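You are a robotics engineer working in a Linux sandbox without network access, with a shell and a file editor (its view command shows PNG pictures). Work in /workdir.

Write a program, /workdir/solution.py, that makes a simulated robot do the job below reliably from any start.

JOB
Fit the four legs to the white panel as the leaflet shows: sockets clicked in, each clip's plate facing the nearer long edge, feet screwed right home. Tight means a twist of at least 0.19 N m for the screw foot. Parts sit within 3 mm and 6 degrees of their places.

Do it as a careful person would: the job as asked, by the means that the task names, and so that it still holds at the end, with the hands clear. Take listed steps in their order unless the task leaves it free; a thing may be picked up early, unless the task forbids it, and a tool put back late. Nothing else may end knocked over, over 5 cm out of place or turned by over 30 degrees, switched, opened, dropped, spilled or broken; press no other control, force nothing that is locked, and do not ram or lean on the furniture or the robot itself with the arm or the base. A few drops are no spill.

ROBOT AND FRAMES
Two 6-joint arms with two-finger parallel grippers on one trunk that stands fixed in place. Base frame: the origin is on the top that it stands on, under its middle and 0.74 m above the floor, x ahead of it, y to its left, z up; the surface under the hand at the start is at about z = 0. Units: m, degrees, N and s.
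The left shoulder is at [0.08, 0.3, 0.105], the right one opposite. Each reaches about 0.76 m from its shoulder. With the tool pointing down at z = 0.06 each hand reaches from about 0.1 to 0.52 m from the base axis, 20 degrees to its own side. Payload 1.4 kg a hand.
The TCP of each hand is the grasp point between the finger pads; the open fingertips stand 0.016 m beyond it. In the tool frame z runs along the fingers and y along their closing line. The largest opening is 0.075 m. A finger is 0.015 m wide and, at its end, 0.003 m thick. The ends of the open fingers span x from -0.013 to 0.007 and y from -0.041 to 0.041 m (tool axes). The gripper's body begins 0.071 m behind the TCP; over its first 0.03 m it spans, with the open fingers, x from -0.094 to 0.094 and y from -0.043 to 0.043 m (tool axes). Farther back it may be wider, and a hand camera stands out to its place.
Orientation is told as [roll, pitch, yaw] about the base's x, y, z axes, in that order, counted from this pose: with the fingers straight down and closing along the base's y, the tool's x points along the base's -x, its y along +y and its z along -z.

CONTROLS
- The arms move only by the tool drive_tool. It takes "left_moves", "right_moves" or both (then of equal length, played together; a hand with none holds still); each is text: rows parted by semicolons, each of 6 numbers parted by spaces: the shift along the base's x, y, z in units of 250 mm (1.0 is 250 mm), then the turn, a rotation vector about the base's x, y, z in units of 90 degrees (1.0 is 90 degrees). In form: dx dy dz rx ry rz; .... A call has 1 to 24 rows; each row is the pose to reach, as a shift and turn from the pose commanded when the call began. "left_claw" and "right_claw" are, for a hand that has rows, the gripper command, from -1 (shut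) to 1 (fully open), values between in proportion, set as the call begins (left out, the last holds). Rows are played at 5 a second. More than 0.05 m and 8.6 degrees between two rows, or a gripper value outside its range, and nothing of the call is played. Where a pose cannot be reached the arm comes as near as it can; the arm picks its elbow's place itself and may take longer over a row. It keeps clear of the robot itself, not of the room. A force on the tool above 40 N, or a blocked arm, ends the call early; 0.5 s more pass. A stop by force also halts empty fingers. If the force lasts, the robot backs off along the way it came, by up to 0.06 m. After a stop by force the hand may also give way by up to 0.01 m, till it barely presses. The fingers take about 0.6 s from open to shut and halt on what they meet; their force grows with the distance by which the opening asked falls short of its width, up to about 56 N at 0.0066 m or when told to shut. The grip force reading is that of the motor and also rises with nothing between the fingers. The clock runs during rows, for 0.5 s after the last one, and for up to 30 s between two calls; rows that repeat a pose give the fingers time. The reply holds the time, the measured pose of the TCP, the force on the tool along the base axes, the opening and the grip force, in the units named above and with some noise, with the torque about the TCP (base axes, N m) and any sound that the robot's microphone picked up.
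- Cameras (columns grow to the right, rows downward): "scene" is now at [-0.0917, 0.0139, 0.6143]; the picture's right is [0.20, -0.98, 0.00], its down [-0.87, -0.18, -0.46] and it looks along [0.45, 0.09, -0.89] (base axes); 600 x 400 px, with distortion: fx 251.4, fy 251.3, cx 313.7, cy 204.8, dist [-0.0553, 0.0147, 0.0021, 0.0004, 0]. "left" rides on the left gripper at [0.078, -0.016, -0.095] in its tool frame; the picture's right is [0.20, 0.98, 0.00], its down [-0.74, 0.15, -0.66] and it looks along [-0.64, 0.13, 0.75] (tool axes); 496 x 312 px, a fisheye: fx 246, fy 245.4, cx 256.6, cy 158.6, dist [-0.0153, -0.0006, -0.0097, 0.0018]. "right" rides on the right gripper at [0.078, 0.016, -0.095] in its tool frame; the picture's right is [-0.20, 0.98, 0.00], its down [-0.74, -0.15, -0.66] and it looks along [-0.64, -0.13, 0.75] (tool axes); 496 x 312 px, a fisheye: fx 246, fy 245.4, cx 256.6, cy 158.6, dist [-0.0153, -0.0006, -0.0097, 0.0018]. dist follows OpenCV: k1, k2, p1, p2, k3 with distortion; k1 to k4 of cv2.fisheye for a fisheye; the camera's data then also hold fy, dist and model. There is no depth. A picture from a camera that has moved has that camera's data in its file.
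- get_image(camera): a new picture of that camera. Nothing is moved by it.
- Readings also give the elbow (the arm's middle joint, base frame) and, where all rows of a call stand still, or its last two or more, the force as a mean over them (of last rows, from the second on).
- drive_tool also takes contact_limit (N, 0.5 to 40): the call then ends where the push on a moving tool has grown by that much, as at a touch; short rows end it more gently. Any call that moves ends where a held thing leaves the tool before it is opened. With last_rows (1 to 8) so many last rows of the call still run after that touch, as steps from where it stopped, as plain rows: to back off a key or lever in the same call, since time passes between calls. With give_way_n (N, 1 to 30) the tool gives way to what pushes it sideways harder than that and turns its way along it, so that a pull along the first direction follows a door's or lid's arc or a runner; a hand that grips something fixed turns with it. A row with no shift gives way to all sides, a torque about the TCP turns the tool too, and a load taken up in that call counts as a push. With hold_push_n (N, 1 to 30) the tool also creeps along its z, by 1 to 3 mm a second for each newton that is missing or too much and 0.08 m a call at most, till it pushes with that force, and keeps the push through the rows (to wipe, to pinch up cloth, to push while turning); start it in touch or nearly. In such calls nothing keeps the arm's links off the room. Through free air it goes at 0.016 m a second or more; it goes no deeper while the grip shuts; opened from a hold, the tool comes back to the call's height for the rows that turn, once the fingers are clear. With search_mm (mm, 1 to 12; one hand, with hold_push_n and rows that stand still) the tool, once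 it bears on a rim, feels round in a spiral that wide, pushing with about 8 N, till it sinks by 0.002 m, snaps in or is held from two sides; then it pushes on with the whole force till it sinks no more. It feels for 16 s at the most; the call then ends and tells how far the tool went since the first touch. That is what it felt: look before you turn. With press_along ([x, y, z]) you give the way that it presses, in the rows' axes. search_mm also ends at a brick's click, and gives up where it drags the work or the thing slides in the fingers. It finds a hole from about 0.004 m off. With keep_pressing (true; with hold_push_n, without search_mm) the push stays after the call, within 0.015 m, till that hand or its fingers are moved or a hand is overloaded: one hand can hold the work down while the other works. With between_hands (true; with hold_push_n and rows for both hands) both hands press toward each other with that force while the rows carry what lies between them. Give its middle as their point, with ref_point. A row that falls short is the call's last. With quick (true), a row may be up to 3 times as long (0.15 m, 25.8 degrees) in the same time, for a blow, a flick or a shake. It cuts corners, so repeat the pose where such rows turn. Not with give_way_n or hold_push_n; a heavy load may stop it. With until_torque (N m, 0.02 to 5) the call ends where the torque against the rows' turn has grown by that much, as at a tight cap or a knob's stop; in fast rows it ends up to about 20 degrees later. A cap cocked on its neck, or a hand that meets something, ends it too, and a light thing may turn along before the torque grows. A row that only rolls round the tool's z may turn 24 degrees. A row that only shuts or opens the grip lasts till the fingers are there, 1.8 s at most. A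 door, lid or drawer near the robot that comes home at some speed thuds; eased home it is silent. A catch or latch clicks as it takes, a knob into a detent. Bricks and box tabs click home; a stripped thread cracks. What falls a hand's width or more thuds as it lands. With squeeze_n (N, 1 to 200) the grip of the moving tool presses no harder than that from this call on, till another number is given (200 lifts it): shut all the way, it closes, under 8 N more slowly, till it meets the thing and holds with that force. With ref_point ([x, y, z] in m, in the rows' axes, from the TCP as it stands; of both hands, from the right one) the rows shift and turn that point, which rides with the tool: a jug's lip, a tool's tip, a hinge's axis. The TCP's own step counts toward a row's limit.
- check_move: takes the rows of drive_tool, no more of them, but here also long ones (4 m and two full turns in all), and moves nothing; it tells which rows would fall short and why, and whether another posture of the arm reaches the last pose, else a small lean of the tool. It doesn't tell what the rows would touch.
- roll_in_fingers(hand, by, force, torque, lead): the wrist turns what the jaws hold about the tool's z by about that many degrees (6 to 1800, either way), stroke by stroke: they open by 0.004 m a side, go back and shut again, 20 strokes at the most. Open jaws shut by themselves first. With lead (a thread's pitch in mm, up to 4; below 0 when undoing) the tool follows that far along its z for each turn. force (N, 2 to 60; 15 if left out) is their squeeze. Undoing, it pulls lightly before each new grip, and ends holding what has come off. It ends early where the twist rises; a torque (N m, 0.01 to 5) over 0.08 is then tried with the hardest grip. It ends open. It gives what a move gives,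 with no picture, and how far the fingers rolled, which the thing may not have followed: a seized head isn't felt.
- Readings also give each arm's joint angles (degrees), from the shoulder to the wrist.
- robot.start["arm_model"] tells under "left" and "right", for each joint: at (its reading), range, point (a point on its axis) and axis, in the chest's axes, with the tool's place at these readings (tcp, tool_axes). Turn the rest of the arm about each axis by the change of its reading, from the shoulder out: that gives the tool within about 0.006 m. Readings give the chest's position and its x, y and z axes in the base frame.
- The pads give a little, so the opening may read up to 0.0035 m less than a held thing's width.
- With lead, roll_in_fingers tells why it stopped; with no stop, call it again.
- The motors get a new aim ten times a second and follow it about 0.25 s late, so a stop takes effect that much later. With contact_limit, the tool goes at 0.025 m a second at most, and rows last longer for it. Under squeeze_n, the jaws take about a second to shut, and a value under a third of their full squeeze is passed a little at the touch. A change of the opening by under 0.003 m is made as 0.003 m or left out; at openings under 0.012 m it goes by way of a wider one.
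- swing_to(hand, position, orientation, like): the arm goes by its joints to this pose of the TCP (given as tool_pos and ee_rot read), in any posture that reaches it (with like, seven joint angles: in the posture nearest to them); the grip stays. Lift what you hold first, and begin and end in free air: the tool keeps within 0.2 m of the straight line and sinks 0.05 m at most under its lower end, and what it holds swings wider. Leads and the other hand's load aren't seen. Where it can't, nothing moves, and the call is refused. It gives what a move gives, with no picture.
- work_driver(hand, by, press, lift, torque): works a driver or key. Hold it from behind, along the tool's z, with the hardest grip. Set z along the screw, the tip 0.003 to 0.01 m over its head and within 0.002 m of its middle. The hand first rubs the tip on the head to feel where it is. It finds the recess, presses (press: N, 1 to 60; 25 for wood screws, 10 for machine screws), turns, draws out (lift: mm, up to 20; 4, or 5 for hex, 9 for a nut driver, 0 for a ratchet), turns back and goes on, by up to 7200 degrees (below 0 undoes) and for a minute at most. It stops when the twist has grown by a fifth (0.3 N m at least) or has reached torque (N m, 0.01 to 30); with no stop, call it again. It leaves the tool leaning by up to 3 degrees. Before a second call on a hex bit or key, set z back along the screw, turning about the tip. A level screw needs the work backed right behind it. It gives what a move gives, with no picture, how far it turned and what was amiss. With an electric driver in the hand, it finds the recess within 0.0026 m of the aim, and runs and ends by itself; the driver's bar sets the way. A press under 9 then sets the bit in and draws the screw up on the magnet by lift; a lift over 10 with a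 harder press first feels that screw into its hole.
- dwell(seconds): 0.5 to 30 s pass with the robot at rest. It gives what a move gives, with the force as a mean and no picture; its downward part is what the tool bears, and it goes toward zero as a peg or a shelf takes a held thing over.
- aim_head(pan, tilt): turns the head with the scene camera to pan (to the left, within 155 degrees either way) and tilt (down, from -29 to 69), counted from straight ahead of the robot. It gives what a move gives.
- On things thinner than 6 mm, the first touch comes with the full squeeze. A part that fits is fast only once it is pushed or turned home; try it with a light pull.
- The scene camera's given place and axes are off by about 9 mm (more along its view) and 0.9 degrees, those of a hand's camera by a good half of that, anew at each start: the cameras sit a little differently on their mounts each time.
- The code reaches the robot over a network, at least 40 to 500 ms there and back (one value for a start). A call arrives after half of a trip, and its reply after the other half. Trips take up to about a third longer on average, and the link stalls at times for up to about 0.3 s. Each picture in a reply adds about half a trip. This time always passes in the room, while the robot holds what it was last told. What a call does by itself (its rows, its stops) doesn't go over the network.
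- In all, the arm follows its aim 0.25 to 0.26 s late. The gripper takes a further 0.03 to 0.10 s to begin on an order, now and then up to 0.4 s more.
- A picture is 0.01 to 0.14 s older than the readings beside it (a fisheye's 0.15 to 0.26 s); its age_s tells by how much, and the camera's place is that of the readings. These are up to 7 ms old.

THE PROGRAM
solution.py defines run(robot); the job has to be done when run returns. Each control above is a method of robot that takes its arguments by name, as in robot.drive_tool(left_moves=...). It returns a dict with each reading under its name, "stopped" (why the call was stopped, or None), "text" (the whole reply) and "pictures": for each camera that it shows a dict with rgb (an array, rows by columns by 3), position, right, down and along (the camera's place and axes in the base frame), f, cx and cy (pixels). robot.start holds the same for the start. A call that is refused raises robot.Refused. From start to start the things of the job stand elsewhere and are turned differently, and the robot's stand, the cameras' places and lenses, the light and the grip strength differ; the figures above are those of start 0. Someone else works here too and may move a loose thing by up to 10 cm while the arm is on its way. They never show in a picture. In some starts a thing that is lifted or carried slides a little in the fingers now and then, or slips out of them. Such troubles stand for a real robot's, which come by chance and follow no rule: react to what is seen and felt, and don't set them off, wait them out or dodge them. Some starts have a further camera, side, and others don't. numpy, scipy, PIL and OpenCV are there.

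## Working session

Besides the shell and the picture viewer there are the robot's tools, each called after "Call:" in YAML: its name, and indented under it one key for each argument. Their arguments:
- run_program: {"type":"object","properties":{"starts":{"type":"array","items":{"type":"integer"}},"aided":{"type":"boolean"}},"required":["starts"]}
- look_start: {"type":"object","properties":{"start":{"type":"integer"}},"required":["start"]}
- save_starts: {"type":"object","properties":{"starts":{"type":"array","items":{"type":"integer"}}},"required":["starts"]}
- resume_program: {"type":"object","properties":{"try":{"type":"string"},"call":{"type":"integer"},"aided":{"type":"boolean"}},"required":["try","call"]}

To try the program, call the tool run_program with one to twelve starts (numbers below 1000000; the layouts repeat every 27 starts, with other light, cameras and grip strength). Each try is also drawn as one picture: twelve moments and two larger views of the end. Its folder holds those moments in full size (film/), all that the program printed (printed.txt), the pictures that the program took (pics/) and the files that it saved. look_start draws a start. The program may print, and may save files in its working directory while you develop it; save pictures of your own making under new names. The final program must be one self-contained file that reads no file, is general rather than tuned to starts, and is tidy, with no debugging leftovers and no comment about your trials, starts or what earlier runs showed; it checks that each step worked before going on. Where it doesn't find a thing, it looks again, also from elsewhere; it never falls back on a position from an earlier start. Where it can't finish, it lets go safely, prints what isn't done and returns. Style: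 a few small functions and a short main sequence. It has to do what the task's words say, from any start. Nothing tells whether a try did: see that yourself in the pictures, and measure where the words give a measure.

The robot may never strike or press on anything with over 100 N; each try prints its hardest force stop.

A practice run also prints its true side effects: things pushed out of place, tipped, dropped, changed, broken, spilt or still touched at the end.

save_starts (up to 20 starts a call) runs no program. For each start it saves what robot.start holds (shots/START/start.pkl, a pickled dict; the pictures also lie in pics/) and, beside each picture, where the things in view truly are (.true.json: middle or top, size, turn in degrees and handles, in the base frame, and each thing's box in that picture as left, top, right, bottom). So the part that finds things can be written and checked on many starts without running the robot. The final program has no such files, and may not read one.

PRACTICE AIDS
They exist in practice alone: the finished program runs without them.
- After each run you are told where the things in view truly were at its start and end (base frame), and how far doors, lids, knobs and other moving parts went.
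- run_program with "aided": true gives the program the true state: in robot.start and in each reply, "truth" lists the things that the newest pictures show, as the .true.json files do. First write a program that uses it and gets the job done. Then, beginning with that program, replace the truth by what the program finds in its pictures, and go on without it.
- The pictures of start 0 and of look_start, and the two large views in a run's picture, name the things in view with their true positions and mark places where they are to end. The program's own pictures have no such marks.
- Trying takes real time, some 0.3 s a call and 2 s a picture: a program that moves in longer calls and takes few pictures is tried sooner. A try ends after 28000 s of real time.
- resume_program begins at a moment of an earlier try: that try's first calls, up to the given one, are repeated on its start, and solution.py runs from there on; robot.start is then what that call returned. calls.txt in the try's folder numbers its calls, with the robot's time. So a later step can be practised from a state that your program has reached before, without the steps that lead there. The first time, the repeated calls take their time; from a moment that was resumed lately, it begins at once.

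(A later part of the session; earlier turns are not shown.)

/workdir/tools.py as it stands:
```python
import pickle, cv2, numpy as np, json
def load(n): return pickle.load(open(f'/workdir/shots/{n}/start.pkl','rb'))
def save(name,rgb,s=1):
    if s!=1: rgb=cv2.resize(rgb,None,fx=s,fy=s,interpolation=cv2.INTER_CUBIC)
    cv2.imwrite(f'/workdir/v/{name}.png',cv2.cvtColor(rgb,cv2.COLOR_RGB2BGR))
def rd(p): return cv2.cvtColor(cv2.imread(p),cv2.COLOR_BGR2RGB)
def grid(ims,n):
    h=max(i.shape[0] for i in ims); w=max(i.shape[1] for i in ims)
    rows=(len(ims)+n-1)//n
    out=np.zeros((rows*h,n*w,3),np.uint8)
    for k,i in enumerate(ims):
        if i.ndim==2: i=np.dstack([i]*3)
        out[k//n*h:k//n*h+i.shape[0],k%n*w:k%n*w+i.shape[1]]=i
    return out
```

```bash
cd /workdir; cat >> tools.py <<'E'
def truth(n):
    out={}
    for c in ('scene','left','right'):
        for t in json.load(open(f'/workdir/shots/{n}/pics/000_{c}.true.json'))['things']:
            out[(t['name'],tuple(t['centre']))]=t
    return list(out.values())
E
python3 -c "
from tools import *
for n in list(range(29))+[54]:
    T=truth(n)
    print('--',n,load(n)['head pan, tilt'], list(load(n)['pictures']))
    for nm in ['leg socket','leg tube','plinth clip','screw foot']:
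        print('  ',nm[-6:],' | '.join('%.3f %.3f %.3f y%d t%d'%(*t['centre'],t['yaw'],t['tilt']) for t in T if t['name']==nm))
    print('  ',[(t['name'],t['centre'],t['yaw']) for t in T if t['name'] not in ['leg socket','leg tube','plinth clip','screw foot']])
"
```

```text
-- 0 [11.5, 62.5] ['scene', 'right', 'left']
   socket 0.293 0.329 0.020 y-53 t29 | 0.357 0.473 0.034 y44 t0 | 0.265 0.620 0.034 y-90 t0
   g tube 0.125 0.189 0.048 y-131 t0 | 0.393 0.677 0.048 y156 t0 | 0.189 0.696 0.048 y146 t0 | 0.482 0.544 0.048 y68 t0
   h clip 0.259 -0.095 0.035 y-90 t0 | 0.262 -0.171 0.035 y-80 t0 | 0.259 -0.245 0.035 y-90 t0 | 0.287 -0.333 0.038 y174 t9
   w foot 0.409 -0.085 0.020 y80 t8 | 0.209 -0.016 0.019 y143 t0 | 0.435 -0.280 0.019 y100 t0 | 0.369 -0.441 0.019 y-101 t0
   [('leaflet', [0.641, 0.038, 0.133], -105.0)]
-- 1 [24.7, 66.6] ['scene', 'right', 'left']
   socket 0.215 0.445 0.034 y-90 t0 | 0.215 0.520 0.034 y-90 t0 | 0.136 0.652 0.020 y-175 t0 | 0.217 0.750 0.020 y136 t0
   g tube 0.365 0.413 0.048 y115 t0 | 0.036 0.451 0.048 y155 t0 | 0.410 0.733 0.048 y-107 t0 | 0.034 0.535 0.048 y-38 t0
   h clip 0.209 -0.045 0.035 y-90 t0 | 0.209 -0.122 0.035 y-95 t0 | 0.286 -0.103 0.035 y51 t0 | 0.228 -0.202 0.039 y-92 t9
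   w foot 0.178 0.029 0.019 y92 t0 | 0.505 -0.023 0.019 y-2 t0 | 0.408 -0.220 0.019 y113 t0 | 0.099 -0.091 0.019 y-165 t0
   []
-- 2 [5.6, 56.8] ['scene', 'right', 'left']
   socket 0.194 0.376 0.020 y-50 t0 | 0.157 0.470 0.020 y157 t0 | 0.265 0.495 0.034 y-90 t0 | 0.264 0.662 0.020 y140 t0
   g tube 0.428 0.298 0.048 y135 t0 | 0.265 0.266 0.048 y-169 t0 | 0.339 0.628 0.048 y139 t0 | 0.417 0.519 0.048 y-153 t0
   h clip 0.282 -0.154 0.039 y-47 t11 | 0.259 -0.220 0.035 y-90 t0 | 0.259 -0.295 0.035 y-90 t0 | 0.243 -0.367 0.038 y66 t9
   w foot 0.099 0.070 0.019 y176 t0 | 0.183 -0.448 0.019 y-111 t0 | 0.375 -0.436 0.019 y-88 t0 | 0.418 -0.300 0.019 y-53 t3
   []
-- 3 [14.2, 60.7] ['scene', 'right', 'left']
   socket 0.265 0.495 0.034 y-90 t0 | 0.265 0.570 0.034 y-90 t0 | 0.425 0.642 0.020 y-80 t0 | 0.383 0.812 0.020 y-79 t0
   g tube 0.452 0.433 0.048 y-132 t0 | 0.208 0.772 0.048 y98 t0 | 0.453 0.497 0.048 y-51 t0 | 0.178 0.469 0.048 y-167 t0
   h clip 0.280 0.001 0.039 y-123 t9 | 0.259 -0.071 0.035 y-88 t0 | 0.289 -0.151 0.038 y168 t9 | 0.260 -0.218 0.035 y-89 t0
   w foot 0.074 0.150 0.019 y122 t0 | 0.225 -0.293 0.019 y-60 t0 | 0.429 -0.120 0.019 y121 t0 | 0.074 -0.116 0.019 y43 t0
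   []
-- 4 [16.0, 55.3] ['scene', 'right', 'left']
   socket 0.237 0.375 0.020 y-146 t29 | 0.215 0.520 0.034 y-90 t0 | 0.387 0.579 0.020 y-103 t0 | 0.215 0.670 0.034 y-90 t0
   g tube 0.073 0.478 0.048 y74 t0 | 0.366 0.472 0.048 y73 t0 | 0.294 0.764 0.048 y-115 t0 | 0.461 0.581 0.048 y-64 t0
   h clip 0.277 -0.048 0.035 y52 t0 | 0.253 -0.133 0.035 y2 t0 | 0.209 -0.195 0.035 y-90 t0 | 0.199 -0.262 0.039 y43 t9
   w foot 0.321 0.029 0.019 y96 t0 | 0.107 0.119 0.019 y33 t0 | 0.450 -0.223 0.019 y87 t0 | 0.258 -0.345 0.019 y-32 t0
   []
-- 5 [8.8, 66.6] ['scene', 'right', 'left']
   socket 0.231 0.291 0.022 y-171 t37 | 0.215 0.420 0.034 y-90 t0 | 0.215 0.495 0.034 y-90 t0 | 0.392 0.537 0.020 y-44 t0
   g tube 0.362 0.613 0.048 y151 t0 | -0.018 0.365 0.048 y134 t0 | 0.401 0.313 0.048 y-42 t0 | 0.060 0.537 0.048 y78 t0
   h clip 0.254 -0.146 0.035 y-83 t0 | 0.208 -0.217 0.035 y-86 t0 | 0.209 -0.295 0.035 y-90 t0 | 0.209 -0.370 0.035 y-90 t0
   w foot 0.147 -0.005 0.019 y135 t0 | 0.421 -0.090 0.019 y-72 t0 | 0.334 -0.439 0.019 y38 t0 | 0.224 -0.494 0.019 y-84 t0
   []
-- 6 [13.0, 57.8] ['scene', 'right', 'left']
   socket 0.429 0.379 0.020 y88 t0 | 0.265 0.470 0.034 y-90 t0 | 0.437 0.512 0.020 y26 t29 | 0.350 0.682 0.021 y169 t33
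   g tube 0.116 0.205 0.048 y169 t0 | 0.164 0.482 0.048 y-18 t0 | 0.490 0.657 0.048 y-20 t0 | 0.208 0.394 0.048 y-118 t0
   h clip 0.244 -0.103 0.038 y1 t8 | 0.256 -0.170 0.035 y-85 t0 | 0.259 -0.245 0.035 y-90 t0 | 0.323 -0.265 0.035 y-7 t0
   w foot 0.146 -0.210 0.019 y166 t0 | 0.531 -0.249 0.019 y33 t0 | 0.412 -0.145 0.020 y-142 t7 | 0.208 -0.026 0.019 y163 t0
   []
-- 7 [18.7, 61.1] ['scene', 'right', 'left']
   socket 0.265 0.495 0.034 y-90 t0 | 0.206 0.593 0.022 y-14 t37 | 0.172 0.688 0.020 y102 t0 | 0.233 0.815 0.020 y-116 t0
   g tube 0.490 0.425 0.048 y150 t0 | 0.180 0.437 0.048 y-167 t0 | 0.112 0.444 0.048 y41 t0 | 0.510 0.512 0.048 y-174 t0
   h clip 0.269 -0.014 0.038 y85 t9 | 0.259 -0.070 0.035 y-90 t0 | 0.249 -0.186 0.035 y-88 t0 | 0.336 -0.228 0.035 y7 t0
   w foot 0.412 -0.124 0.020 y54 t7 | 0.448 0.068 0.019 y-31 t0 | 0.440 -0.284 0.019 y31 t0 | 0.115 0.068 0.019 y149 t0
   []
-- 8 [8.9, 52.8] ['scene', 'right', 'left']
   socket 0.206 0.381 0.022 y178 t36 | 0.164 0.533 0.020 y-28 t0 | 0.191 0.618 0.020 y0 t29 | 0.261 0.689 0.020 y-15 t0
   g tube 0.361 0.748 0.048 y137 t0 | 0.531 0.551 0.048 y33 t0 | 0.539 0.398 0.048 y-154 t0 | 0.523 0.631 0.048 y-78 t0
   h clip 0.259 -0.095 0.035 y-90 t0 | 0.259 -0.170 0.035 y-90 t0 | 0.259 -0.245 0.035 y-90 t0 | 0.252 -0.321 0.040 y90 t0
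   w foot 0.292 -0.022 0.019 y-95 t0 | 0.117 0.036 0.019 y131 t0 | 0.176 -0.410 0.019 y91 t0 | 0.174 -0.183 0.019 y13 t0
   []
-- 9 [12.9, 57.2] ['scene', 'right', 'left']
   socket 0.265 0.395 0.034 y-90 t0 | 0.180 0.438 0.020 y64 t0 | 0.170 0.572 0.020 y-15 t0 | 0.244 0.677 0.023 y-173 t38
   g tube 0.298 0.333 0.048 y-41 t0 | 0.474 0.537 0.048 y-174 t0 | 0.152 0.211 0.048 y30 t0 | 0.422 0.453 0.048 y-27 t0
   h clip 0.271 -0.088 0.040 y-49 t0 | 0.259 -0.170 0.035 y-90 t0 | 0.261 -0.243 0.035 y-97 t0 | 0.259 -0.320 0.035 y-90 t0
   w foot 0.412 -0.156 0.020 y100 t7 | 0.436 -0.273 0.019 y-121 t0 | 0.161 -0.185 0.019 y54 t0 | 0.432 -0.080 0.019 y102 t0
   []
-- 10 [3.9, 55.5] ['scene', 'right', 'left']
   socket 0.215 0.345 0.034 y-90 t0 | 0.107 0.464 0.020 y-30 t0 | 0.134 0.543 0.020 y91 t0 | 0.221 0.644 0.020 y98 t0
   g tube 0.384 0.358 0.048 y160 t0 | 0.126 0.390 0.048 y153 t0 | 0.516 0.524 0.048 y-106 t0 | 0.415 0.557 0.048 y-153 t0
   h clip 0.285 -0.163 0.035 y64 t0 | 0.293 -0.255 0.035 y154 t0 | 0.209 -0.295 0.035 y-90 t0 | 0.287 -0.339 0.035 y-175 t0
   w foot 0.382 -0.250 0.019 y111 t0 | 0.198 -0.437 0.019 y69 t0 | 0.098 -0.105 0.019 y-33 t0 | 0.503 -0.375 0.019 y119 t0
   []
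-- 11 [9.9, 59.8] ['scene', 'right', 'left']
   socket 0.206 0.389 0.022 y-14 t36 | 0.170 0.499 0.020 y8 t0 | 0.265 0.545 0.034 y-90 t0 | 0.249 0.710 0.020 y-162 t0
   g tube 0.244 0.319 0.048 y-96 t0 | 0.081 0.505 0.048 y-158 t0 | 0.434 0.317 0.048 y-92 t0 | 0.491 0.502 0.048 y-140 t0
   h clip 0.251 -0.137 0.035 y-91 t0 | 0.330 -0.174 0.035 y-22 t0 | 0.259 -0.245 0.035 y-90 t0 | 0.259 -0.320 0.035 y-90 t0
   w foot 0.158 0.010 0.019 y128 t0 | 0.097 -0.164 0.019 y22 t0 | 0.476 -0.163 0.019 y123 t0 | 0.238 -0.433 0.019 y102 t0
   []
-- 12 [26.4, 63.7] ['scene', 'right', 'left']
   socket 0.265 0.495 0.034 y-90 t0 | 0.414 0.542 0.022 y130 t35 | 0.265 0.645 0.034 y-90 t0 | 0.363 0.727 0.034 y23 t0
   g tube 0.449 0.416 0.048 y-33 t0 | 0.201 0.629 0.048 y20 t0 | 0.014 0.474 0.048 y-21 t0
   h clip 0.259 0.005 0.035 y-90 t0 | 0.286 -0.074 0.039 y-51 t11 | 0.365 -0.084 0.035 y99 t0 | 0.259 -0.220 0.035 y-90 t0
   w foot 0.142 0.070 0.019 y170 t0 | 0.437 0.036 0.019 y38 t0 | 0.172 -0.235 0.019 y-4 t0 | 0.402 -0.272 0.020 y138 t8
   [('leaflet', [0.608, 0.209, 0.133], -84.0)]
-- 13 [19.8, 54.9] ['scene', 'right', 'left']
   socket 0.167 0.539 0.020 y24 t0 | 0.265 0.570 0.034 y-90 t0 | 0.265 0.720 0.034 y42 t0 | 0.268 0.818 0.020 y-74 t0
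   g tube 0.271 0.443 0.048 y-108 t0 | 0.051 0.612 0.048 y-85 t0 | 0.470 0.805 0.048 y-84 t0 | 0.059 0.542 0.048 y137 t0
   h clip 0.344 -0.011 0.035 y-109 t0 | 0.259 -0.070 0.035 y-90 t0 | 0.310 -0.131 0.035 y-78 t0 | 0.275 -0.215 0.040 y-48 t0
   w foot 0.510 -0.189 0.019 y-87 t0 | 0.410 -0.144 0.020 y-55 t7 | 0.151 0.025 0.019 y101 t0 | 0.304 -0.322 0.019 y1 t0
   []
-- 14 [12.0, 52.3] ['scene', 'right', 'left']
   socket 0.278 0.330 0.020 y-156 t0 | 0.206 0.430 0.022 y-135 t36 | 0.265 0.545 0.034 y-90 t0 | 0.169 0.625 0.020 y145 t0
   g tube 0.481 0.415 0.048 y134 t0 | 0.516 0.673 0.048 y-125 t0 | 0.452 0.643 0.048 y153 t0 | 0.250 0.678 0.048 y100 t0
   h clip 0.351 -0.155 0.035 y-65 t0 | 0.259 -0.170 0.035 y-90 t0 | 0.289 -0.254 0.038 y62 t7 | 0.259 -0.320 0.035 y-90 t0
   w foot 0.404 -0.040 0.020 y-114 t6 | 0.148 -0.336 0.019 y168 t0 | 0.513 -0.118 0.019 y-160 t0 | 0.341 -0.397 0.019 y52 t0
   []
-- 15 [15.7, 61.6] ['scene', 'right', 'left']
   socket 0.150 0.447 0.021 y-100 t31 | 0.215 0.520 0.034 y-90 t0 | 0.122 0.573 0.020 y-171 t0 | 0.150 0.701 0.021 y120 t31
   g tube 0.242 0.384 0.048 y-23 t0 | 0.398 0.396 0.048 y-36 t0 | 0.393 0.490 0.048 y-151 t0 | 0.428 0.623 0.048 y-9 t0
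   h clip 0.317 -0.046 0.035 y116 t0 | 0.281 -0.130 0.035 y-97 t0 | 0.210 -0.153 0.038 y0 t6 | 0.209 -0.270 0.035 y-90 t0
   w foot 0.024 -0.163 0.019 y-64 t0 | -0.020 0.123 0.019 y-45 t0 | 0.311 -0.348 0.019 y118 t0 | 0.472 -0.216 0.019 y138 t0
   []
-- 16 [13.4, 63.7] ['scene', 'right', 'left']
   socket 0.191 0.433 0.020 y76 t0 | 0.265 0.470 0.034 y-90 t0 | 0.157 0.541 0.020 y79 t0 | 0.225 0.706 0.020 y170 t0
   g tube 0.042 0.571 0.048 y-125 t0 | 0.554 0.440 0.048 y-113 t0 | 0.452 0.695 0.048 y-72 t0 | 0.324 0.715 0.048 y35 t0
   h clip 0.259 -0.095 0.035 y-90 t0 | 0.287 -0.161 0.038 y104 t7 | 0.242 -0.243 0.038 y0 t10 | 0.309 -0.319 0.035 y-29 t0
   w foot 0.408 -0.033 0.019 y-177 t0 | 0.206 -0.351 0.020 y104 t6 | 0.159 -0.067 0.019 y-99 t0 | 0.301 -0.430 0.019 y15 t0
   []
-- 17 [14.2, 55.0] ['scene', 'right', 'left']
   socket 0.196 0.331 0.020 y39 t29 | 0.205 0.417 0.022 y-118 t35 | 0.265 0.495 0.034 y-90 t0
   g tube 0.476 0.363 0.048 y44 t0 | 0.073 0.506 0.048 y-152 t0 | 0.514 0.519 0.048 y-113 t0 | 0.411 0.464 0.048 y156 t0
   h clip 0.259 -0.145 0.035 y-90 t0 | 0.262 -0.221 0.035 y-88 t0 | 0.261 -0.294 0.035 y-93 t0 | 0.259 -0.370 0.035 y-90 t0
   w foot 0.430 -0.176 0.019 y26 t0 | 0.424 -0.340 0.019 y76 t0 | 0.148 -0.085 0.019 y98 t0 | 0.154 -0.248 0.019 y-148 t0
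   [('leaflet', [0.642, 0.066, 0.133], -72.0)]
-- 18 [21.6, 59.4] ['scene', 'right', 'left']
   socket 0.225 0.392 0.022 y-135 t37 | 0.265 0.520 0.034 y-90 t0 | 0.172 0.552 0.020 y127 t0 | 0.265 0.670 0.034 y-90 t0
   g tube 0.087 0.670 0.048 y141 t0 | 0.413 0.797 0.048 y-116 t0 | 0.240 0.772 0.048 y-102 t0 | 0.494 0.493 0.048 y-9 t0
   h clip 0.331 -0.039 0.035 y-22 t0 | 0.259 -0.120 0.035 y-90 t0 | 0.296 -0.186 0.038 y-63 t7 | 0.259 -0.270 0.035 y-90 t0
   w foot 0.388 -0.376 0.019 y84 t0 | 0.424 -0.158 0.019 y-113 t0 | 0.455 0.013 0.019 y-42 t0 | 0.102 0.030 0.019 y-38 t0
   []
-- 19 [27.2, 59.9] ['scene', 'right', 'left']
   socket 0.207 0.462 0.022 y-13 t37 | 0.265 0.570 0.034 y-90 t0 | 0.265 0.645 0.034 y-90 t0 | 0.274 0.789 0.020 y-145 t30
   g tube 0.447 0.491 0.048 y-123 t0 | 0.355 0.570 0.048 y-90 t0 | 0.121 0.439 0.048 y42 t0 | 0.142 0.578 0.048 y159 t0
   h clip 0.382 -0.023 0.035 y115 t0 | 0.259 -0.070 0.035 y-90 t0 | 0.259 -0.145 0.035 y-90 t0 | 0.333 -0.217 0.035 y81 t0
   w foot 0.089 0.083 0.019 y73 t0 | 0.110 -0.176 0.019 y-20 t0 | 0.467 0.041 0.019 y81 t0 | 0.164 -0.080 0.019 y-86 t0
   []
-- 20 [11.7, 59.8] ['scene', 'right', 'left']
   socket 0.307 0.351 0.033 y130 t6 | 0.171 0.469 0.020 y-106 t0 | 0.170 0.579 0.020 y116 t0 | 0.232 0.682 0.021 y-176 t33
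   g tube 0.216 0.331 0.048 y-8 t0 | 0.411 0.411 0.048 y6 t0 | 0.335 0.713 0.048 y110 t0 | 0.411 0.645 0.048 y-113 t0
   h clip 0.259 -0.095 0.035 y-90 t0 | 0.259 -0.170 0.035 y-90 t0 | 0.259 -0.245 0.035 y-90 t0 | 0.321 -0.307 0.035 y180 t0
   w foot 0.371 -0.016 0.019 y99 t0 | 0.223 -0.388 0.019 y-67 t0 | 0.429 -0.342 0.019 y52 t0 | 0.151 -0.107 0.019 y-12 t0
   []
-- 21 [13.5, 54.5] ['scene', 'right', 'left']
   socket 0.364 0.412 0.022 y80 t36 | 0.215 0.520 0.034 y-90 t0 | 0.215 0.595 0.034 y-90 t0 | 0.151 0.675 0.021 y60 t31
   g tube 0.419 0.579 0.048 y-65 t0 | 0.112 0.397 0.048 y84 t0 | 0.277 0.727 0.048 y-31 t0 | 0.217 0.763 0.048 y122 t0
   h clip 0.209 -0.045 0.035 y-90 t0 | 0.244 -0.116 0.038 y-149 t8 | 0.209 -0.195 0.035 y-90 t0 | 0.291 -0.268 0.035 y66 t0
   w foot 0.190 0.032 0.019 y-75 t0 | 0.377 -0.244 0.019 y61 t0 | 0.104 0.005 0.019 y-105 t0
   [('leaflet', [0.584, 0.287, 0.133], -73.0)]
-- 22 [18.8, 57.6] ['scene', 'right', 'left']
   socket 0.265 0.495 0.034 y-90 t0 | 0.192 0.603 0.020 y168 t0 | 0.193 0.695 0.020 y-127 t0 | 0.316 0.811 0.020 y119 t0
   g tube 0.551 0.442 0.048 y93 t0 | 0.168 0.509 0.048 y114 t0 | 0.386 0.436 0.048 y-42 t0 | 0.564 0.716 0.048 y-162 t0
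   h clip 0.259 0.005 0.035 y-90 t0 | 0.261 -0.069 0.035 y-87 t0 | 0.278 -0.136 0.038 y155 t6 | 0.317 -0.211 0.035 y-82 t0
   w foot 0.448 -0.104 0.019 y22 t0 | 0.305 0.083 0.020 y-27 t8 | 0.479 0.038 0.019 y141 t0 | 0.102 0.045 0.019 y33 t0
   []
-- 23 [10.8, 60.9] ['scene', 'right', 'left']
   socket 0.160 0.502 0.020 y137 t0 | 0.171 0.592 0.020 y105 t0 | 0.209 0.688 0.020 y83 t0
   g tube 0.459 0.350 0.048 y72 t0 | 0.301 0.341 0.048 y-77 t0 | 0.179 0.303 0.048 y-105 t0 | 0.499 0.520 0.048 y-35 t0
   h clip 0.259 -0.095 0.035 y-90 t0 | 0.232 -0.161 0.036 y14 t9 | 0.259 -0.245 0.035 y-90 t0 | 0.259 -0.320 0.035 y-90 t0
   w foot 0.553 -0.151 0.019 y28 t0 | 0.192 -0.021 0.019 y-1 t0 | 0.234 -0.402 0.019 y141 t0 | 0.060 -0.122 0.019 y-77 t0
   [('leaflet', [0.603, 0.223, 0.133], -90.0)]
-- 24 [8.4, 62.9] ['scene', 'right', 'left']
   socket 0.166 0.332 0.020 y-84 t0 | 0.165 0.451 0.020 y168 t0 | 0.265 0.495 0.034 y-90 t0 | 0.415 0.516 0.022 y101 t35
   g tube 0.527 0.322 0.048 y89 t0 | 0.121 0.159 0.048 y11 t0 | 0.181 0.652 0.048 y-176 t0 | 0.087 0.516 0.048 y100 t0
   h clip 0.260 -0.147 0.035 y-95 t0 | 0.259 -0.220 0.035 y-90 t0 | 0.328 -0.259 0.035 y-177 t0 | 0.283 -0.395 0.037 y177 t8
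   w foot 0.138 0.026 0.019 y-53 t0 | 0.427 -0.068 0.019 y48 t0 | 0.286 -0.468 0.019 y-158 t0 | 0.413 -0.386 0.020 y91 t6
   []
-- 25 [14.6, 55.3] ['scene', 'right', 'left']
   socket 0.190 0.386 0.020 y109 t0 | 0.159 0.480 0.020 y63 t0 | 0.198 0.598 0.020 y61 t0 | 0.237 0.695 0.020 y53 t0
   g tube 0.544 0.535 0.048 y-147 t0 | 0.112 0.200 0.048 y-71 t0 | 0.511 0.375 0.048 y-62 t0 | 0.393 0.316 0.048 y-99 t0
   h clip 0.259 -0.095 0.035 y-90 t0 | 0.259 -0.170 0.035 y-90 t0 | 0.315 -0.241 0.035 y80 t0 | 0.257 -0.319 0.035 y-84 t0
   w foot 0.408 -0.059 0.020 y168 t8 | 0.422 -0.211 0.019 y-161 t0 | 0.118 -0.053 0.019 y-53 t0 | 0.155 -0.218 0.019 y169 t0
   []
-- 26 [15.0, 58.3] ['scene', 'right', 'left']
   socket 0.238 0.328 0.020 y84 t29 | 0.167 0.473 0.020 y-155 t0 | 0.265 0.545 0.034 y-90 t0 | 0.265 0.620 0.034 y-90 t0
   g tube 0.086 0.595 0.048 y-95 t0 | 0.092 0.501 0.048 y54 t0 | 0.419 0.534 0.048 y33 t0 | 0.460 0.624 0.048 y11 t0
   h clip 0.259 -0.095 0.035 y-90 t0 | 0.318 -0.167 0.035 y-49 t0 | 0.259 -0.245 0.035 y-90 t0 | 0.264 -0.335 0.038 y45 t8
   w foot 0.125 0.085 0.019 y126 t0 | 0.288 -0.019 0.019 y79 t0 | 0.414 -0.277 0.020 y90 t6 | 0.368 -0.426 0.019 y-122 t0
   []
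-- 27 [9.1, 58.9] ['scene', 'right', 'left']
   socket 0.293 0.329 0.020 y-53 t29 | 0.169 0.420 0.020 y172 t0 | 0.357 0.473 0.034 y44 t0 | 0.265 0.620 0.034 y-90 t0
   g tube 0.125 0.189 0.048 y-131 t0 | 0.393 0.677 0.048 y156 t0 | 0.189 0.696 0.048 y146 t0 | 0.482 0.544 0.048 y68 t0
   h clip 0.259 -0.095 0.035 y-90 t0 | 0.262 -0.171 0.035 y-80 t0 | 0.259 -0.245 0.035 y-90 t0 | 0.287 -0.333 0.038 y174 t9
   w foot 0.409 -0.085 0.020 y80 t8 | 0.209 -0.016 0.019 y143 t0 | 0.435 -0.280 0.019 y100 t0 | 0.369 -0.441 0.019 y-101 t0
   []
-- 28 [19.2, 57.9] ['scene', 'right', 'left']
   socket 0.215 0.445 0.034 y-90 t0 | 0.215 0.520 0.034 y-90 t0 | 0.136 0.652 0.020 y-175 t0 | 0.217 0.750 0.020 y136 t0
   g tube 0.365 0.413 0.048 y115 t0 | 0.036 0.451 0.048 y155 t0 | 0.410 0.733 0.048 y-107 t0 | 0.034 0.535 0.048 y-38 t0
   h clip 0.209 -0.045 0.035 y-90 t0 | 0.209 -0.122 0.035 y-95 t0 | 0.286 -0.103 0.035 y51 t0 | 0.228 -0.202 0.039 y-92 t9
   w foot 0.178 0.029 0.019 y92 t0 | 0.505 -0.023 0.019 y-2 t0 | 0.408 -0.220 0.019 y113 t0 | 0.099 -0.091 0.019 y-165 t0
   []
-- 54 [3.4, 57.4] ['scene', 'right', 'left']
   socket 0.293 0.329 0.020 y-53 t29 | 0.357 0.473 0.034 y44 t0 | 0.265 0.620 0.034 y-90 t0
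   g tube 0.125 0.189 0.048 y-131 t0 | 0.393 0.677 0.048 y156 t0 | 0.189 0.696 0.048 y146 t0 | 0.482 0.544 0.048 y68 t0
   h clip 0.259 -0.095 0.035 y-90 t0 | 0.262 -0.171 0.035 y-80 t0 | 0.259 -0.245 0.035 y-90 t0 | 0.287 -0.333 0.038 y174 t9
   w foot 0.409 -0.085 0.020 y80 t8 | 0.209 -0.016 0.019 y143 t0 | 0.435 -0.280 0.019 y100 t0 | 0.369 -0.441 0.019 y-101 t0
   [('leaflet', [0.641, 0.038, 0.133], -105.0)]
```

```bash
cd /workdir; cat > kin0.py <<'E'
from tools import *
from scipy.spatial.transform import Rotation as Rot
np.set_printoptions(precision=4,suppress=True,linewidth=150)
def zero_model(m):
    at=np.radians(m['at']); P=np.array(m['point']); A=np.array(m['axis']); tcp=np.array(m['tcp']); T=np.array(m['tool_axes']).T
    P=P.copy();A=A.copy()
    ref=np.radians([0,0,0,0,0,90,0])
    for i in range(7):
        if not A[i].any(): continue
        R=Rot.from_rotvec(A[i]/np.linalg.norm(A[i])*(ref[i]-at[i])).as_matrix()
        for j in range(i+1,7):
            P[j]=P[i]+R@(P[j]-P[i]); A[j]=R@A[j]
        tcp=P[i]+R@(tcp-P[i]); T=R@T
    return P,A,tcp,T
for n in (0,1,2,5):
    s=load(n)
    for h in ('left','right'):
        P,A,tcp,T=zero_model(s['arm_model'][h])
        print(n,h,s['chest position']);print(np.hstack([P,A]));print(tcp,T.T.ravel())
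E
python3 kin0.py
```

```text
0 left [-0.0, -0.0, 0.1049]
[[ 0.06    0.3    -0.0409  0.      0.     -1.    ]
 [ 0.08    0.2999  0.      0.0001  1.      0.    ]
 [ 0.08    0.2999  0.      0.      0.      0.    ]
 [ 0.0799  0.3     0.2641  0.0001  1.      0.    ]
 [ 0.02    0.2999  0.5091  0.0001  1.     -0.    ]
 [-0.0195  0.3     0.583  -1.      0.0001 -0.0001]
 [ 0.0199  0.3     0.6183  0.0001 -0.     -1.    ]]
[0.0639 0.3    0.7494] [ 1.     -0.      0.0001  0.      1.     -0.0001 -0.0001  0.      1.    ]
0 right [-0.0, -0.0, 0.1049]
[[ 0.06   -0.3    -0.0409  0.      0.      1.    ]
 [ 0.08   -0.2999  0.     -0.      1.      0.    ]
 [ 0.08   -0.2999  0.      0.      0.      0.    ]
 [ 0.08   -0.3     0.264  -0.      1.      0.    ]
 [ 0.0201 -0.3     0.5091 -0.      1.      0.    ]
 [-0.0195 -0.3     0.583   1.      0.     -0.0002]
 [ 0.0201 -0.3     0.6183  0.0002  0.0001  1.    ]]
[ 0.0641 -0.3     0.7494] [ 1.      0.0001 -0.0002 -0.0001  1.     -0.0001  0.0002  0.0001  1.    ]
1 left [0.0, -0.0, 0.1051]
[[ 0.06    0.3    -0.0409  0.      0.     -1.    ]
 [ 0.08    0.3     0.     -0.      1.      0.    ]
 [ 0.08    0.3     0.      0.      0.      0.    ]
 [ 0.08    0.3     0.2641 -0.      1.     -0.    ]
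 [ 0.02    0.3     0.5091 -0.      1.      0.    ]
 [-0.0195  0.3     0.5831 -1.     -0.     -0.0002]
 [ 0.0201  0.3     0.6184  0.0001  0.0001 -1.    ]]
[0.064  0.3    0.7494] [ 1.      0.0001  0.0001 -0.      1.      0.     -0.0001 -0.0001  1.    ]
1 right [0.0, -0.0, 0.1051]
[[ 0.06   -0.3    -0.0409  0.      0.      1.    ]
 [ 0.08   -0.2999  0.     -0.      1.      0.    ]
 [ 0.08   -0.2999  0.      0.      0.      0.    ]
 [ 0.08   -0.3     0.264  -0.      1.      0.    ]
 [ 0.02   -0.2999  0.5089 -0.      1.      0.    ]
 [-0.0195 -0.3     0.5829  1.      0.     -0.    ]
 [ 0.02   -0.3     0.6182 -0.      0.      1.    ]]
[ 0.064  -0.3     0.7492] [ 1.     -0.      0.0001  0.0001  1.      0.     -0.      0.      1.    ]
2 left [-0.0, -0.0001, 0.105]
[[ 0.06    0.3    -0.0409  0.      0.     -1.    ]
 [ 0.08    0.3     0.      0.      1.      0.    ]
 [ 0.08    0.3     0.      0.      0.      0.    ]
 [ 0.08    0.3     0.2641  0.      1.      0.    ]
 [ 0.02    0.3     0.509   0.      1.      0.    ]
 [-0.0195  0.3001  0.583  -1.      0.      0.0001]
 [ 0.0201  0.3     0.6183 -0.0001 -0.     -1.    ]]
[0.064  0.3    0.7493] [ 1.     -0.0001 -0.0001  0.0002  1.     -0.      0.0001  0.      1.    ]
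2 right [-0.0, -0.0001, 0.105]
[[ 0.06   -0.3    -0.0409  0.      0.      1.    ]
 [ 0.08   -0.3    -0.     -0.      1.      0.    ]
 [ 0.08   -0.3    -0.      0.      0.      0.    ]
 [ 0.08   -0.3     0.264  -0.      1.      0.    ]
 [ 0.0199 -0.3     0.509  -0.      1.      0.    ]
 [-0.0196 -0.3001  0.583   1.      0.      0.    ]
 [ 0.0199 -0.3     0.6183 -0.0001  0.      1.    ]]
[ 0.0638 -0.3     0.7493] [ 1.      0.0001  0.0001 -0.      1.     -0.0001 -0.0001  0.      1.    ]
5 left [0.0001, 0.0, 0.1048]
[[ 0.06    0.3    -0.0409  0.      0.     -1.    ]
 [ 0.08    0.3     0.      0.0001  1.      0.    ]
 [ 0.08    0.3     0.      0.      0.      0.    ]
 [ 0.0799  0.3     0.264   0.0001  1.     -0.    ]
 [ 0.0199  0.3     0.509   0.0001  1.     -0.    ]
 [-0.0196  0.3     0.5831 -1.      0.0001  0.    ]
 [ 0.0199  0.3     0.6184  0.     -0.0001 -1.    ]]
[0.0639 0.3001 0.7494] [ 1.     -0.0001  0.      0.      1.     -0.     -0.      0.0001  1.    ]
5 right [0.0001, 0.0, 0.1048]
[[ 0.06   -0.3    -0.0409  0.      0.      1.    ]
 [ 0.08   -0.3     0.      0.      1.      0.    ]
 [ 0.08   -0.3     0.      0.      0.      0.    ]
 [ 0.08   -0.2999  0.264   0.      1.     -0.    ]
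 [ 0.02   -0.3     0.509   0.      1.     -0.    ]
 [-0.0195 -0.3     0.583   1.     -0.      0.    ]
 [ 0.02   -0.3     0.6184 -0.0001 -0.      1.    ]]
[ 0.064  -0.3     0.7493] [ 1.     -0.0001  0.0001  0.0001  1.      0.0001 -0.0001 -0.      1.    ]
```

```bash
cd /workdir; cat > lib0.py <<'E'
import numpy as np, cv2, pickle, time, os
from scipy.spatial.transform import Rotation as Rot
np.set_printoptions(precision=4,suppress=True,linewidth=170)
DOWN=np.diag([-1.,1,-1])
def rv(v): return Rot.from_rotvec(np.radians(v)).as_matrix()
def rot_of(rpy): return Rot.from_euler('xyz',rpy,degrees=True).as_matrix()@DOWN
def rpy_of(R): return Rot.from_matrix(R@DOWN).as_euler('xyz',degrees=True)
def orient(yaw,tilt=0,roll=0): return rv([0,0,yaw])@rv([0,-tilt,0])@rv([roll,0,0])@DOWN
SIDE={'left':1,'right':-1}
LIM=np.array([[-148,148],[-88,118],[2,175],[-88,88],[-88,88],[-118,118]])
def ik(hand,p,R):
    w=np.asarray(p)-R@[0.044,0,0.1663]-[0.06,0.3*SIDE[hand],0.105]
    a=np.arctan2(w[1],w[0])
    th,b,c=Rot.from_matrix(rv([0,0,-np.degrees(a)])@R).as_euler('YXZ')
    th%=2*np.pi
    x=np.hypot(w[0],w[1])-0.02-0.074*np.sin(th); z=w[2]-0.074*np.cos(th)
    l1,l2=0.264,0.2522
    k=(x*x+z*z-l1*l1-l2*l2)/(2*l1*l2)
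    if abs(k)>1: return None
    e=np.arccos(k)
    q2=np.arctan2(x,z)-np.arctan2(l2*np.sin(e),l1+l2*np.cos(e)); q4=e+np.arctan2(0.06,0.245)
    return np.degrees([a,q2,q4,th-q2-q4,b,c])
def margin(hand,p,R):
    q=ik(hand,p,R)
    return -99 if q is None else min((q-LIM[:,0]).min(),(LIM[:,1]-q).min())
E
python3 -c "
from lib0 import *
from tools import *
s=load(0)
for h in SIDE:
    print(ik(h,s[h+'_tool_pos'],rot_of(s[h+'_ee_rot'])),s[h+'_joint angles'])
for z in (0.02,0.06,0.1,0.14,0.18):
  for tilt in (0,10,20,30,45,60,75,90):
    r=[x for x in np.arange(-0.1,0.9,0.005) if margin('left',[0.06+x,0.3,z],orient(0,tilt))>2]
    print(z,tilt,'%.3f %.3f'%(min(r),max(r)) if r else None,end=' | ')
  print()
"

```

```text
[-0.3829 25.25   76.0182 80.1367 -0.5882 -0.4827] [0.4, 25.3, 0.0, 76.0, 80.2, 90.6, 0.6]
[ 0.3933 26.1454 73.5489 81.9022 -0.511   0.3932] [0.4, 26.1, 0.0, 73.6, 81.9, 89.5, 0.4]
0.02 0 -0.010 0.460 | 0.02 10 0.005 0.505 | 0.02 20 0.020 0.550 | 0.02 30 0.060 0.595 | 0.02 45 0.130 0.660 | 0.02 60 0.265 0.715 | 0.02 75 0.335 0.755 | 0.02 90 0.515 0.770 | 
0.06 0 0.010 0.440 | 0.06 10 0.020 0.490 | 0.06 20 0.030 0.535 | 0.06 30 0.050 0.580 | 0.06 45 0.110 0.650 | 0.06 60 0.180 0.705 | 0.06 75 0.315 0.750 | 0.06 90 0.450 0.775 | 
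0.1 0 0.045 0.405 | 0.1 10 0.045 0.470 | 0.1 20 0.045 0.520 | 0.1 30 0.050 0.565 | 0.1 45 0.090 0.635 | 0.1 60 0.160 0.695 | 0.1 75 0.220 0.745 | 0.1 90 0.350 0.775 | 
0.14 0 0.100 0.345 | 0.14 10 0.080 0.430 | 0.14 20 0.065 0.495 | 0.14 30 0.055 0.540 | 0.14 45 0.090 0.615 | 0.14 60 0.125 0.680 | 0.14 75 0.200 0.735 | 0.14 90 0.315 0.770 | 
0.18 0 None | 0.18 10 0.135 0.375 | 0.18 20 0.100 0.460 | 0.18 30 0.075 0.515 | 0.18 45 0.090 0.595 | 0.18 60 0.125 0.665 | 0.18 75 0.175 0.720 | 0.18 90 0.230 0.760 | 
```

```bash
cd /workdir; cat > exp1.py <<'E'
CAMP={'left':np.array([0.078,-0.016,-0.095]),'right':np.array([0.078,0.016,-0.095])}
class Bot:
    def __init__(s,robot): s.r=robot; s.last=robot.start
    def pose(s,h): return np.array(s.last[h+'_tool_pos']),rot_of(s.last[h+'_ee_rot'])
    def move(s,h,p,R,claw=None,step=0.04,**kw):
        p0,R0=s.pose(h); d=np.asarray(p)-p0; w=Rot.from_matrix(R@R0.T).as_rotvec(degrees=True)
        n=int(max(np.linalg.norm(d)/step,np.linalg.norm(w)/8))+1
        n=min(n,24)
        rows='; '.join(' '.join('%.4f'%v for v in np.r_[d/0.25,w/90]*k/n) for k in range(1,n+1))
        a={h+'_moves':rows}
        if claw is not None: a[h+'_claw']=claw
        t=time.time()
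        s.last=s.r.drive_tool(**a,**kw)
        p1,R1=s.pose(h)
        print(h,'to',np.asarray(p),'err',p1-p,Rot.from_matrix(R1@R.T).as_rotvec(degrees=True),s.last['stopped'],list(s.last['pictures']),'%.1fs'%(time.time()-t),'marg %.0f'%margin(h,p,R))
def run(robot):
    print(os.getcwd(),os.listdir('.'), os.path.exists('/workdir/tools.py'), [m for m in dir(robot) if m[0]!='_'])
    b=Bot(robot)
    print(robot.start['truth'])
    b.move('left',[0.38,0.28,0.2],orient(-30,35))
    print(b.last['text'])
    for y,z in ((0.17,0.25),(0.07,0.25),(-0.03,0.25),(-0.03,0.17),(0.07,0.17),(0.17,0.17)):
        x=0.53+(y-0.04)*0.27+(z-0.17)*0.5
        b.move('left',[x,y,z],orient(-15,35))
        t=time.time();r=robot.get_image(camera='left');print(time.time()-t,list(r))
    print(r['text'])
    b.move('left',[0.38,0.2,0.2],orient(-15,35))
    b.move('left',[0.33,0.42,0.15],orient(20,10)); robot.get_image(camera='left')
    b.move('left',[0.36,0.52,0.14],orient(40,15)); robot.get_image(camera='left')
    b.move('left',[0.28,0.64,0.14],orient(60,15)); robot.get_image(camera='left')
    b.move('right',[0.29,-0.3,0.09],orient(0,0)); robot.get_image(camera='right')
    b.move('right',[0.27,-0.18,0.08],orient(0,0)); robot.get_image(camera='right')
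    b.move('right',[0.40,-0.28,0.08],orient(0,30)); robot.get_image(camera='right')
    r=robot.aim_head(pan=40,tilt=65); print(r['text'],list(r['pictures']))
    robot.get_image(camera='scene')
E
cat lib0.py exp1.py > solution.py
```

```text
(no output)
```

Call:
run_program:
  starts: [0]
  aided: true

```text
start 0: the program ran to its end; ended at 24 s after 28 calls; force stops 0; side effects: none; picture: runs/004_start0/film.png
truly, at the start (base frame, m): leg tube middle [0.125, 0.189, 0.048], turned -131.0 degrees; plinth clip middle [0.259, -0.095, 0.035], turned -90.0 degrees; leg tube middle [0.393, 0.677, 0.048], turned 156.0 degrees; plinth clip middle [0.262, -0.171, 0.035], turned -80.0 degrees; leg tube middle [0.189, 0.696, 0.048], turned 146.0 degrees; plinth clip middle [0.259, -0.245, 0.035], turned -90.0 degrees; leg tube middle [0.482, 0.544, 0.048], turned 68.0 degrees; plinth clip middle [0.287, -0.333, 0.038], turned 174.0 degrees; leg socket middle [0.293, 0.329, 0.02], turned -53.0 degrees; screw foot middle [0.409, -0.085, 0.02], turned 80.0 degrees; screw foot middle [0.209, -0.016, 0.019], turned 143.0 degrees; leg socket middle [0.357, 0.473, 0.034], turned 44.0 degrees; screw foot middle [0.435, -0.28, 0.019], turned 100.0 degrees; leg socket middle [0.265, 0.62, 0.034], turned -90.0 degrees; screw foot middle [0.369, -0.441, 0.019], turned -101.0 degrees; leaflet middle [0.641, 0.038, 0.133], turned -105.0 degrees
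truly, at the end (base frame, m): leg tube middle [0.125, 0.189, 0.048], turned -131.0 degrees; plinth clip middle [0.259, -0.095, 0.035], turned -90.0 degrees; leg tube middle [0.393, 0.677, 0.048], turned 156.0 degrees; plinth clip middle [0.262, -0.171, 0.035], turned -80.0 degrees; leg tube middle [0.189, 0.696, 0.048], turned 146.0 degrees; plinth clip middle [0.259, -0.245, 0.035], turned -90.0 degrees; leg tube middle [0.482, 0.544, 0.048], turned 68.0 degrees; plinth clip middle [0.287, -0.333, 0.038], turned 174.0 degrees; leg socket middle [0.293, 0.329, 0.02], turned -53.0 degrees; screw foot middle [0.409, -0.085, 0.02], turned 80.0 degrees; leg socket middle [0.169, 0.42, 0.02], turned 172.0 degrees; screw foot middle [0.209, -0.016, 0.019], turned 143.0 degrees; leg socket middle [0.357, 0.473, 0.034], turned 44.0 degrees; screw foot middle [0.435, -0.28, 0.019], turned 100.0 degrees; leg socket middle [0.265, 0.62, 0.034], turned -90.0 degrees; screw foot middle [0.369, -0.441, 0.019], turned -101.0 degrees
51 0.17   0.25  ] err [-0.0619  0.0279 -0.019 ] [ 0.2001  1.5074 -4.0686] None [] 1.4s marg -99
0.8690183162689209 ['stopped', 'text', 'taken', 'truth', 'pictures']
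left to [0.5781 0.07   0.25  ] err [-0.0309  0.122  -0.0022] [-0.6687 -2.2011 -3.7995] None [] 0.6s marg -99
0.6914312839508057 ['stopped', 'text', 'taken', 'truth', 'pictures']
left to [ 0.5511 -0.03    0.25  ] err [-0.0074  0.2171 -0.0079] [-0.4169 -0.8143 -3.8159] None [] 0.8s marg -99
0.6885747909545898 ['stopped', 'text', 'taken', 'truth', 'pictures']
left to [ 0.5111 -0.03    0.17  ] err [0.009  0.0518 0.0191] [-0.6048 -0.6636 -0.9896] None [] 1.2s marg -99
0.697967529296875 ['stopped', 'text', 'taken', 'truth', 'pictures']
left to [0.5381 0.07   0.17  ] err [-0.0001 -0.001  -0.0168] [1.2949 1.6185 0.36  ] None [] 0.7s marg 25
0.6936511993408203 ['stopped', 'text', 'taken', 'truth', 'pictures']
left to [0.5651 0.17   0.17  ] err [-0.0009  0.0042  0.0019] [0.0257 0.0966 0.2   ] None [] 0.8s marg 29
0.8894436359405518 ['stopped', 'text', 'taken', 'truth', 'pictures']
taken
left to [0.38 0.2  0.2 ] err [ 0.0052 -0.0017  0.0056] [-0.7556 -1.2465 -0.3918] None [] 1.1s marg 34
left to [0.33 0.42 0.15] err [-0.0046 -0.0026 -0.0002] [-0.1269  0.0599  0.2827] None [] 2.3s marg 16
left to [0.36 0.52 0.14] err [-0.0019 -0.0029  0.0022] [-0.1706  0.5082 -0.5491] None [] 0.9s marg 20
left to [0.28 0.64 0.14] err [0.0009 0.0036 0.0024] [ 0.2605 -0.1489  0.5   ] None [] 0.9s marg 17
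right to [ 0.29 -0.3   0.09] err [ 0.0014  0.0012 -0.0002] [ 0.3     0.1    -0.0003] None [] 0.9s marg 21
right to [ 0.27 -0.18  0.08] err [-0.0056 -0.0034  0.0001] [-0.2007  0.3997  0.2007] None [] 0.9s marg 23
right to [ 0.4  -0.28  0.08] err [0.0049 0.0016 0.0025] [-0.1753 -0.5992 -0.6009] None [] 1.0s marg 55
t: 23.4
left_tool_pos: [0.2802, 0.6441, 0.1426]
left_ee_rot: [0.1, -15.3, 60.5]
left_wrist_force: [-1.0, -0.2, -0.9]
left_torque: [-0.02, -0.02, 0.02]
left_grip_width: 0.0749
left_gripper_force: 0.1
left_joint angles: [-57.3, 26.9, 0.0, 66.5, 71.3, 90.9, 3.1]
left_elbow: [0.135, 0.4171, 0.3401]
right_tool_pos: [0.4048, -0.2785, 0.0825]
right_ee_rot: [-0.2, -30.6, -0.5]
right_wrist_force: [1.7, -0.4, -0.1]
right_torque: [-0.01, 0.01, 0.0]
right_grip_width: 0.0749
right_gripper_force: 0.0
right_joint angles: [4.3, -0.9, 0.0, 117.8, 32.6, 92.7, 4.2]
right_elbow: [0.0761, -0.2989, 0.3689]
chest position: [-0.0, -0.0, 0.1049]
chest axes: [[1.0, 0.0, 0.0], [0.0, 1.0, 0.0], [0.0, 0.0, 1.0]]
head pan, tilt: [39.9, 65.1] []
```

```bash
cd /workdir; ls runs/004_start0 runs/004_start0/*/ | head -80; head -c 2500 runs/004_start0/printed.txt | cut -c1-600; grep -A25 "^left to" runs/004_start0/printed.txt | head -24; cat runs/004_start0/calls.txt | cut -c1-200 | head
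```

```text
runs/004_start0:
calls.txt
film
film.png
pics
printed.txt
solution.py

runs/004_start0/film/:
00_0s.png
01_5s.png
02_5s.png
03_10s.png
04_10s.png
05_15s.png
06_15s.png
07_22s.png
08_22s.png
09_23s.png
10_23s.png
11_24s.png

runs/004_start0/pics/:
000_left.json
000_left.png
000_right.json
000_right.png
000_scene.json
000_scene.png
003_left.json
003_left.png
005_left.json
005_left.png
008_left.json
008_left.png
010_left.json
010_left.png
012_left.json
012_left.png
015_left.json
015_left.png
018_left.json
018_left.png
021_left.json
021_left.png
023_left.json
023_left.png
025_right.json
025_right.png
027_right.json
027_right.png
030_right.json
030_right.png
032_scene.json
032_scene.png
/workdir/runs/004_start0 ['.link', 'solution.py', 'printed.txt', 'pics'] True ['Refused', 'start']
[{'name': 'leg tube', 'centre': [0.125, 0.189, 0.048], 'size': [0.032, 0.032, 0.095], 'yaw': -131.0, 'tilt': 0, 'foot_top_z': [0.0, 0.095]}, {'name': 'plinth clip', 'centre': [0.259, -0.095, 0.035], 'size': [0.044, 0.048, 0.018], 'yaw': -90.0, 'tilt': 0, 'foot_top_z': [0.026, 0.044]}, {'name': 'leg tube', 'centre': [0.393, 0.677, 0.048], 'size': [0.032, 0.032, 0.095], 'yaw': 156.0, 'tilt': 0, 'foot_top_z': [0.0, 0.095]}, {'name': 'plinth clip', 'centre': [0.262, -0.171, 0.035], 'size': [0.044, 0.048, 0.018], 'yaw': -80.0, 'tilt': 0, 'foot_top_z': [0.026, 0.044]}, {'name': 'leg tube', 'centre':
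left to [0.38 0.28 0.2 ] err [ 0.0011 -0.0006 -0.0012] [0.2711 0.3054 0.0571] None [] 1.3s marg 29
t: 1.8
left_tool_pos: [0.3811, 0.
left to [0.38 0.28 0.2 ] err [ 0.0011 -0.0006 -0.0012] [0.2711 0.3054 0.0571] None [] 1.3s marg 29
t: 1.8
left_tool_pos: [0.3811, 0.2794, 0.1988]
left_ee_rot: [0.1, -34.6, -30.0]
left_wrist_force: [0.8, -0.9, 0.7]
left_torque: [0.04, 0.0, 0.07]
left_grip_width: 0.0749
left_gripper_force: 0.0
left_joint angles: [-1.8, -7.0, 0.0, 97.6, 59.0, 72.7, -27.0]
left_elbow: [0.048, 0.3, 0.367]
right_tool_pos: [0.3972, -0.2956, 0.1209]
right_ee_rot: [0.5, 1.6, 0.0]
right_wrist_force: [0.6, -0.8, 0.3]
right_torque: [0.0, 0.0, 0.02]
right_grip_width: 0.0749
right_gripper_force: 0.1
right_joint angles: [0.5, 26.1, 0.0, 73.6, 81.9, 89.5, 0.4]
right_elbow: [0.196, -0.2989, 0.3419]
left joints allow a turn about the tool's z of: [90.0, -150.0]
chest position: [-0.0, -0.0, 0.1049]
chest axes: [[1.0, 0.0, 0.0], [0.0, 1.0, 0.0], [0.0, 0.0, 1.0]]
head pan, tilt: [11.5, 62.5]
left to [0.6051 0.17   0.25  ] err [-0.0619  0.0279 -0.019 ] [ 0.2001  1.5074 -4.0686] None [] 1.4s marg -99
0.8690183162689209 ['stopped', 'text', 'taken', 'truth', 'pictures']
1 1.8 s drive_tool
2 3.9 s drive_tool
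3 4.0 s get_image
4 5.0 s drive_tool
5 5.1 s get_image
6 6.0 s drive_tool
7 6.1 s get_image
8 7.8 s drive_tool
9 7.9 s get_image
10 9.0 s drive_tool
```

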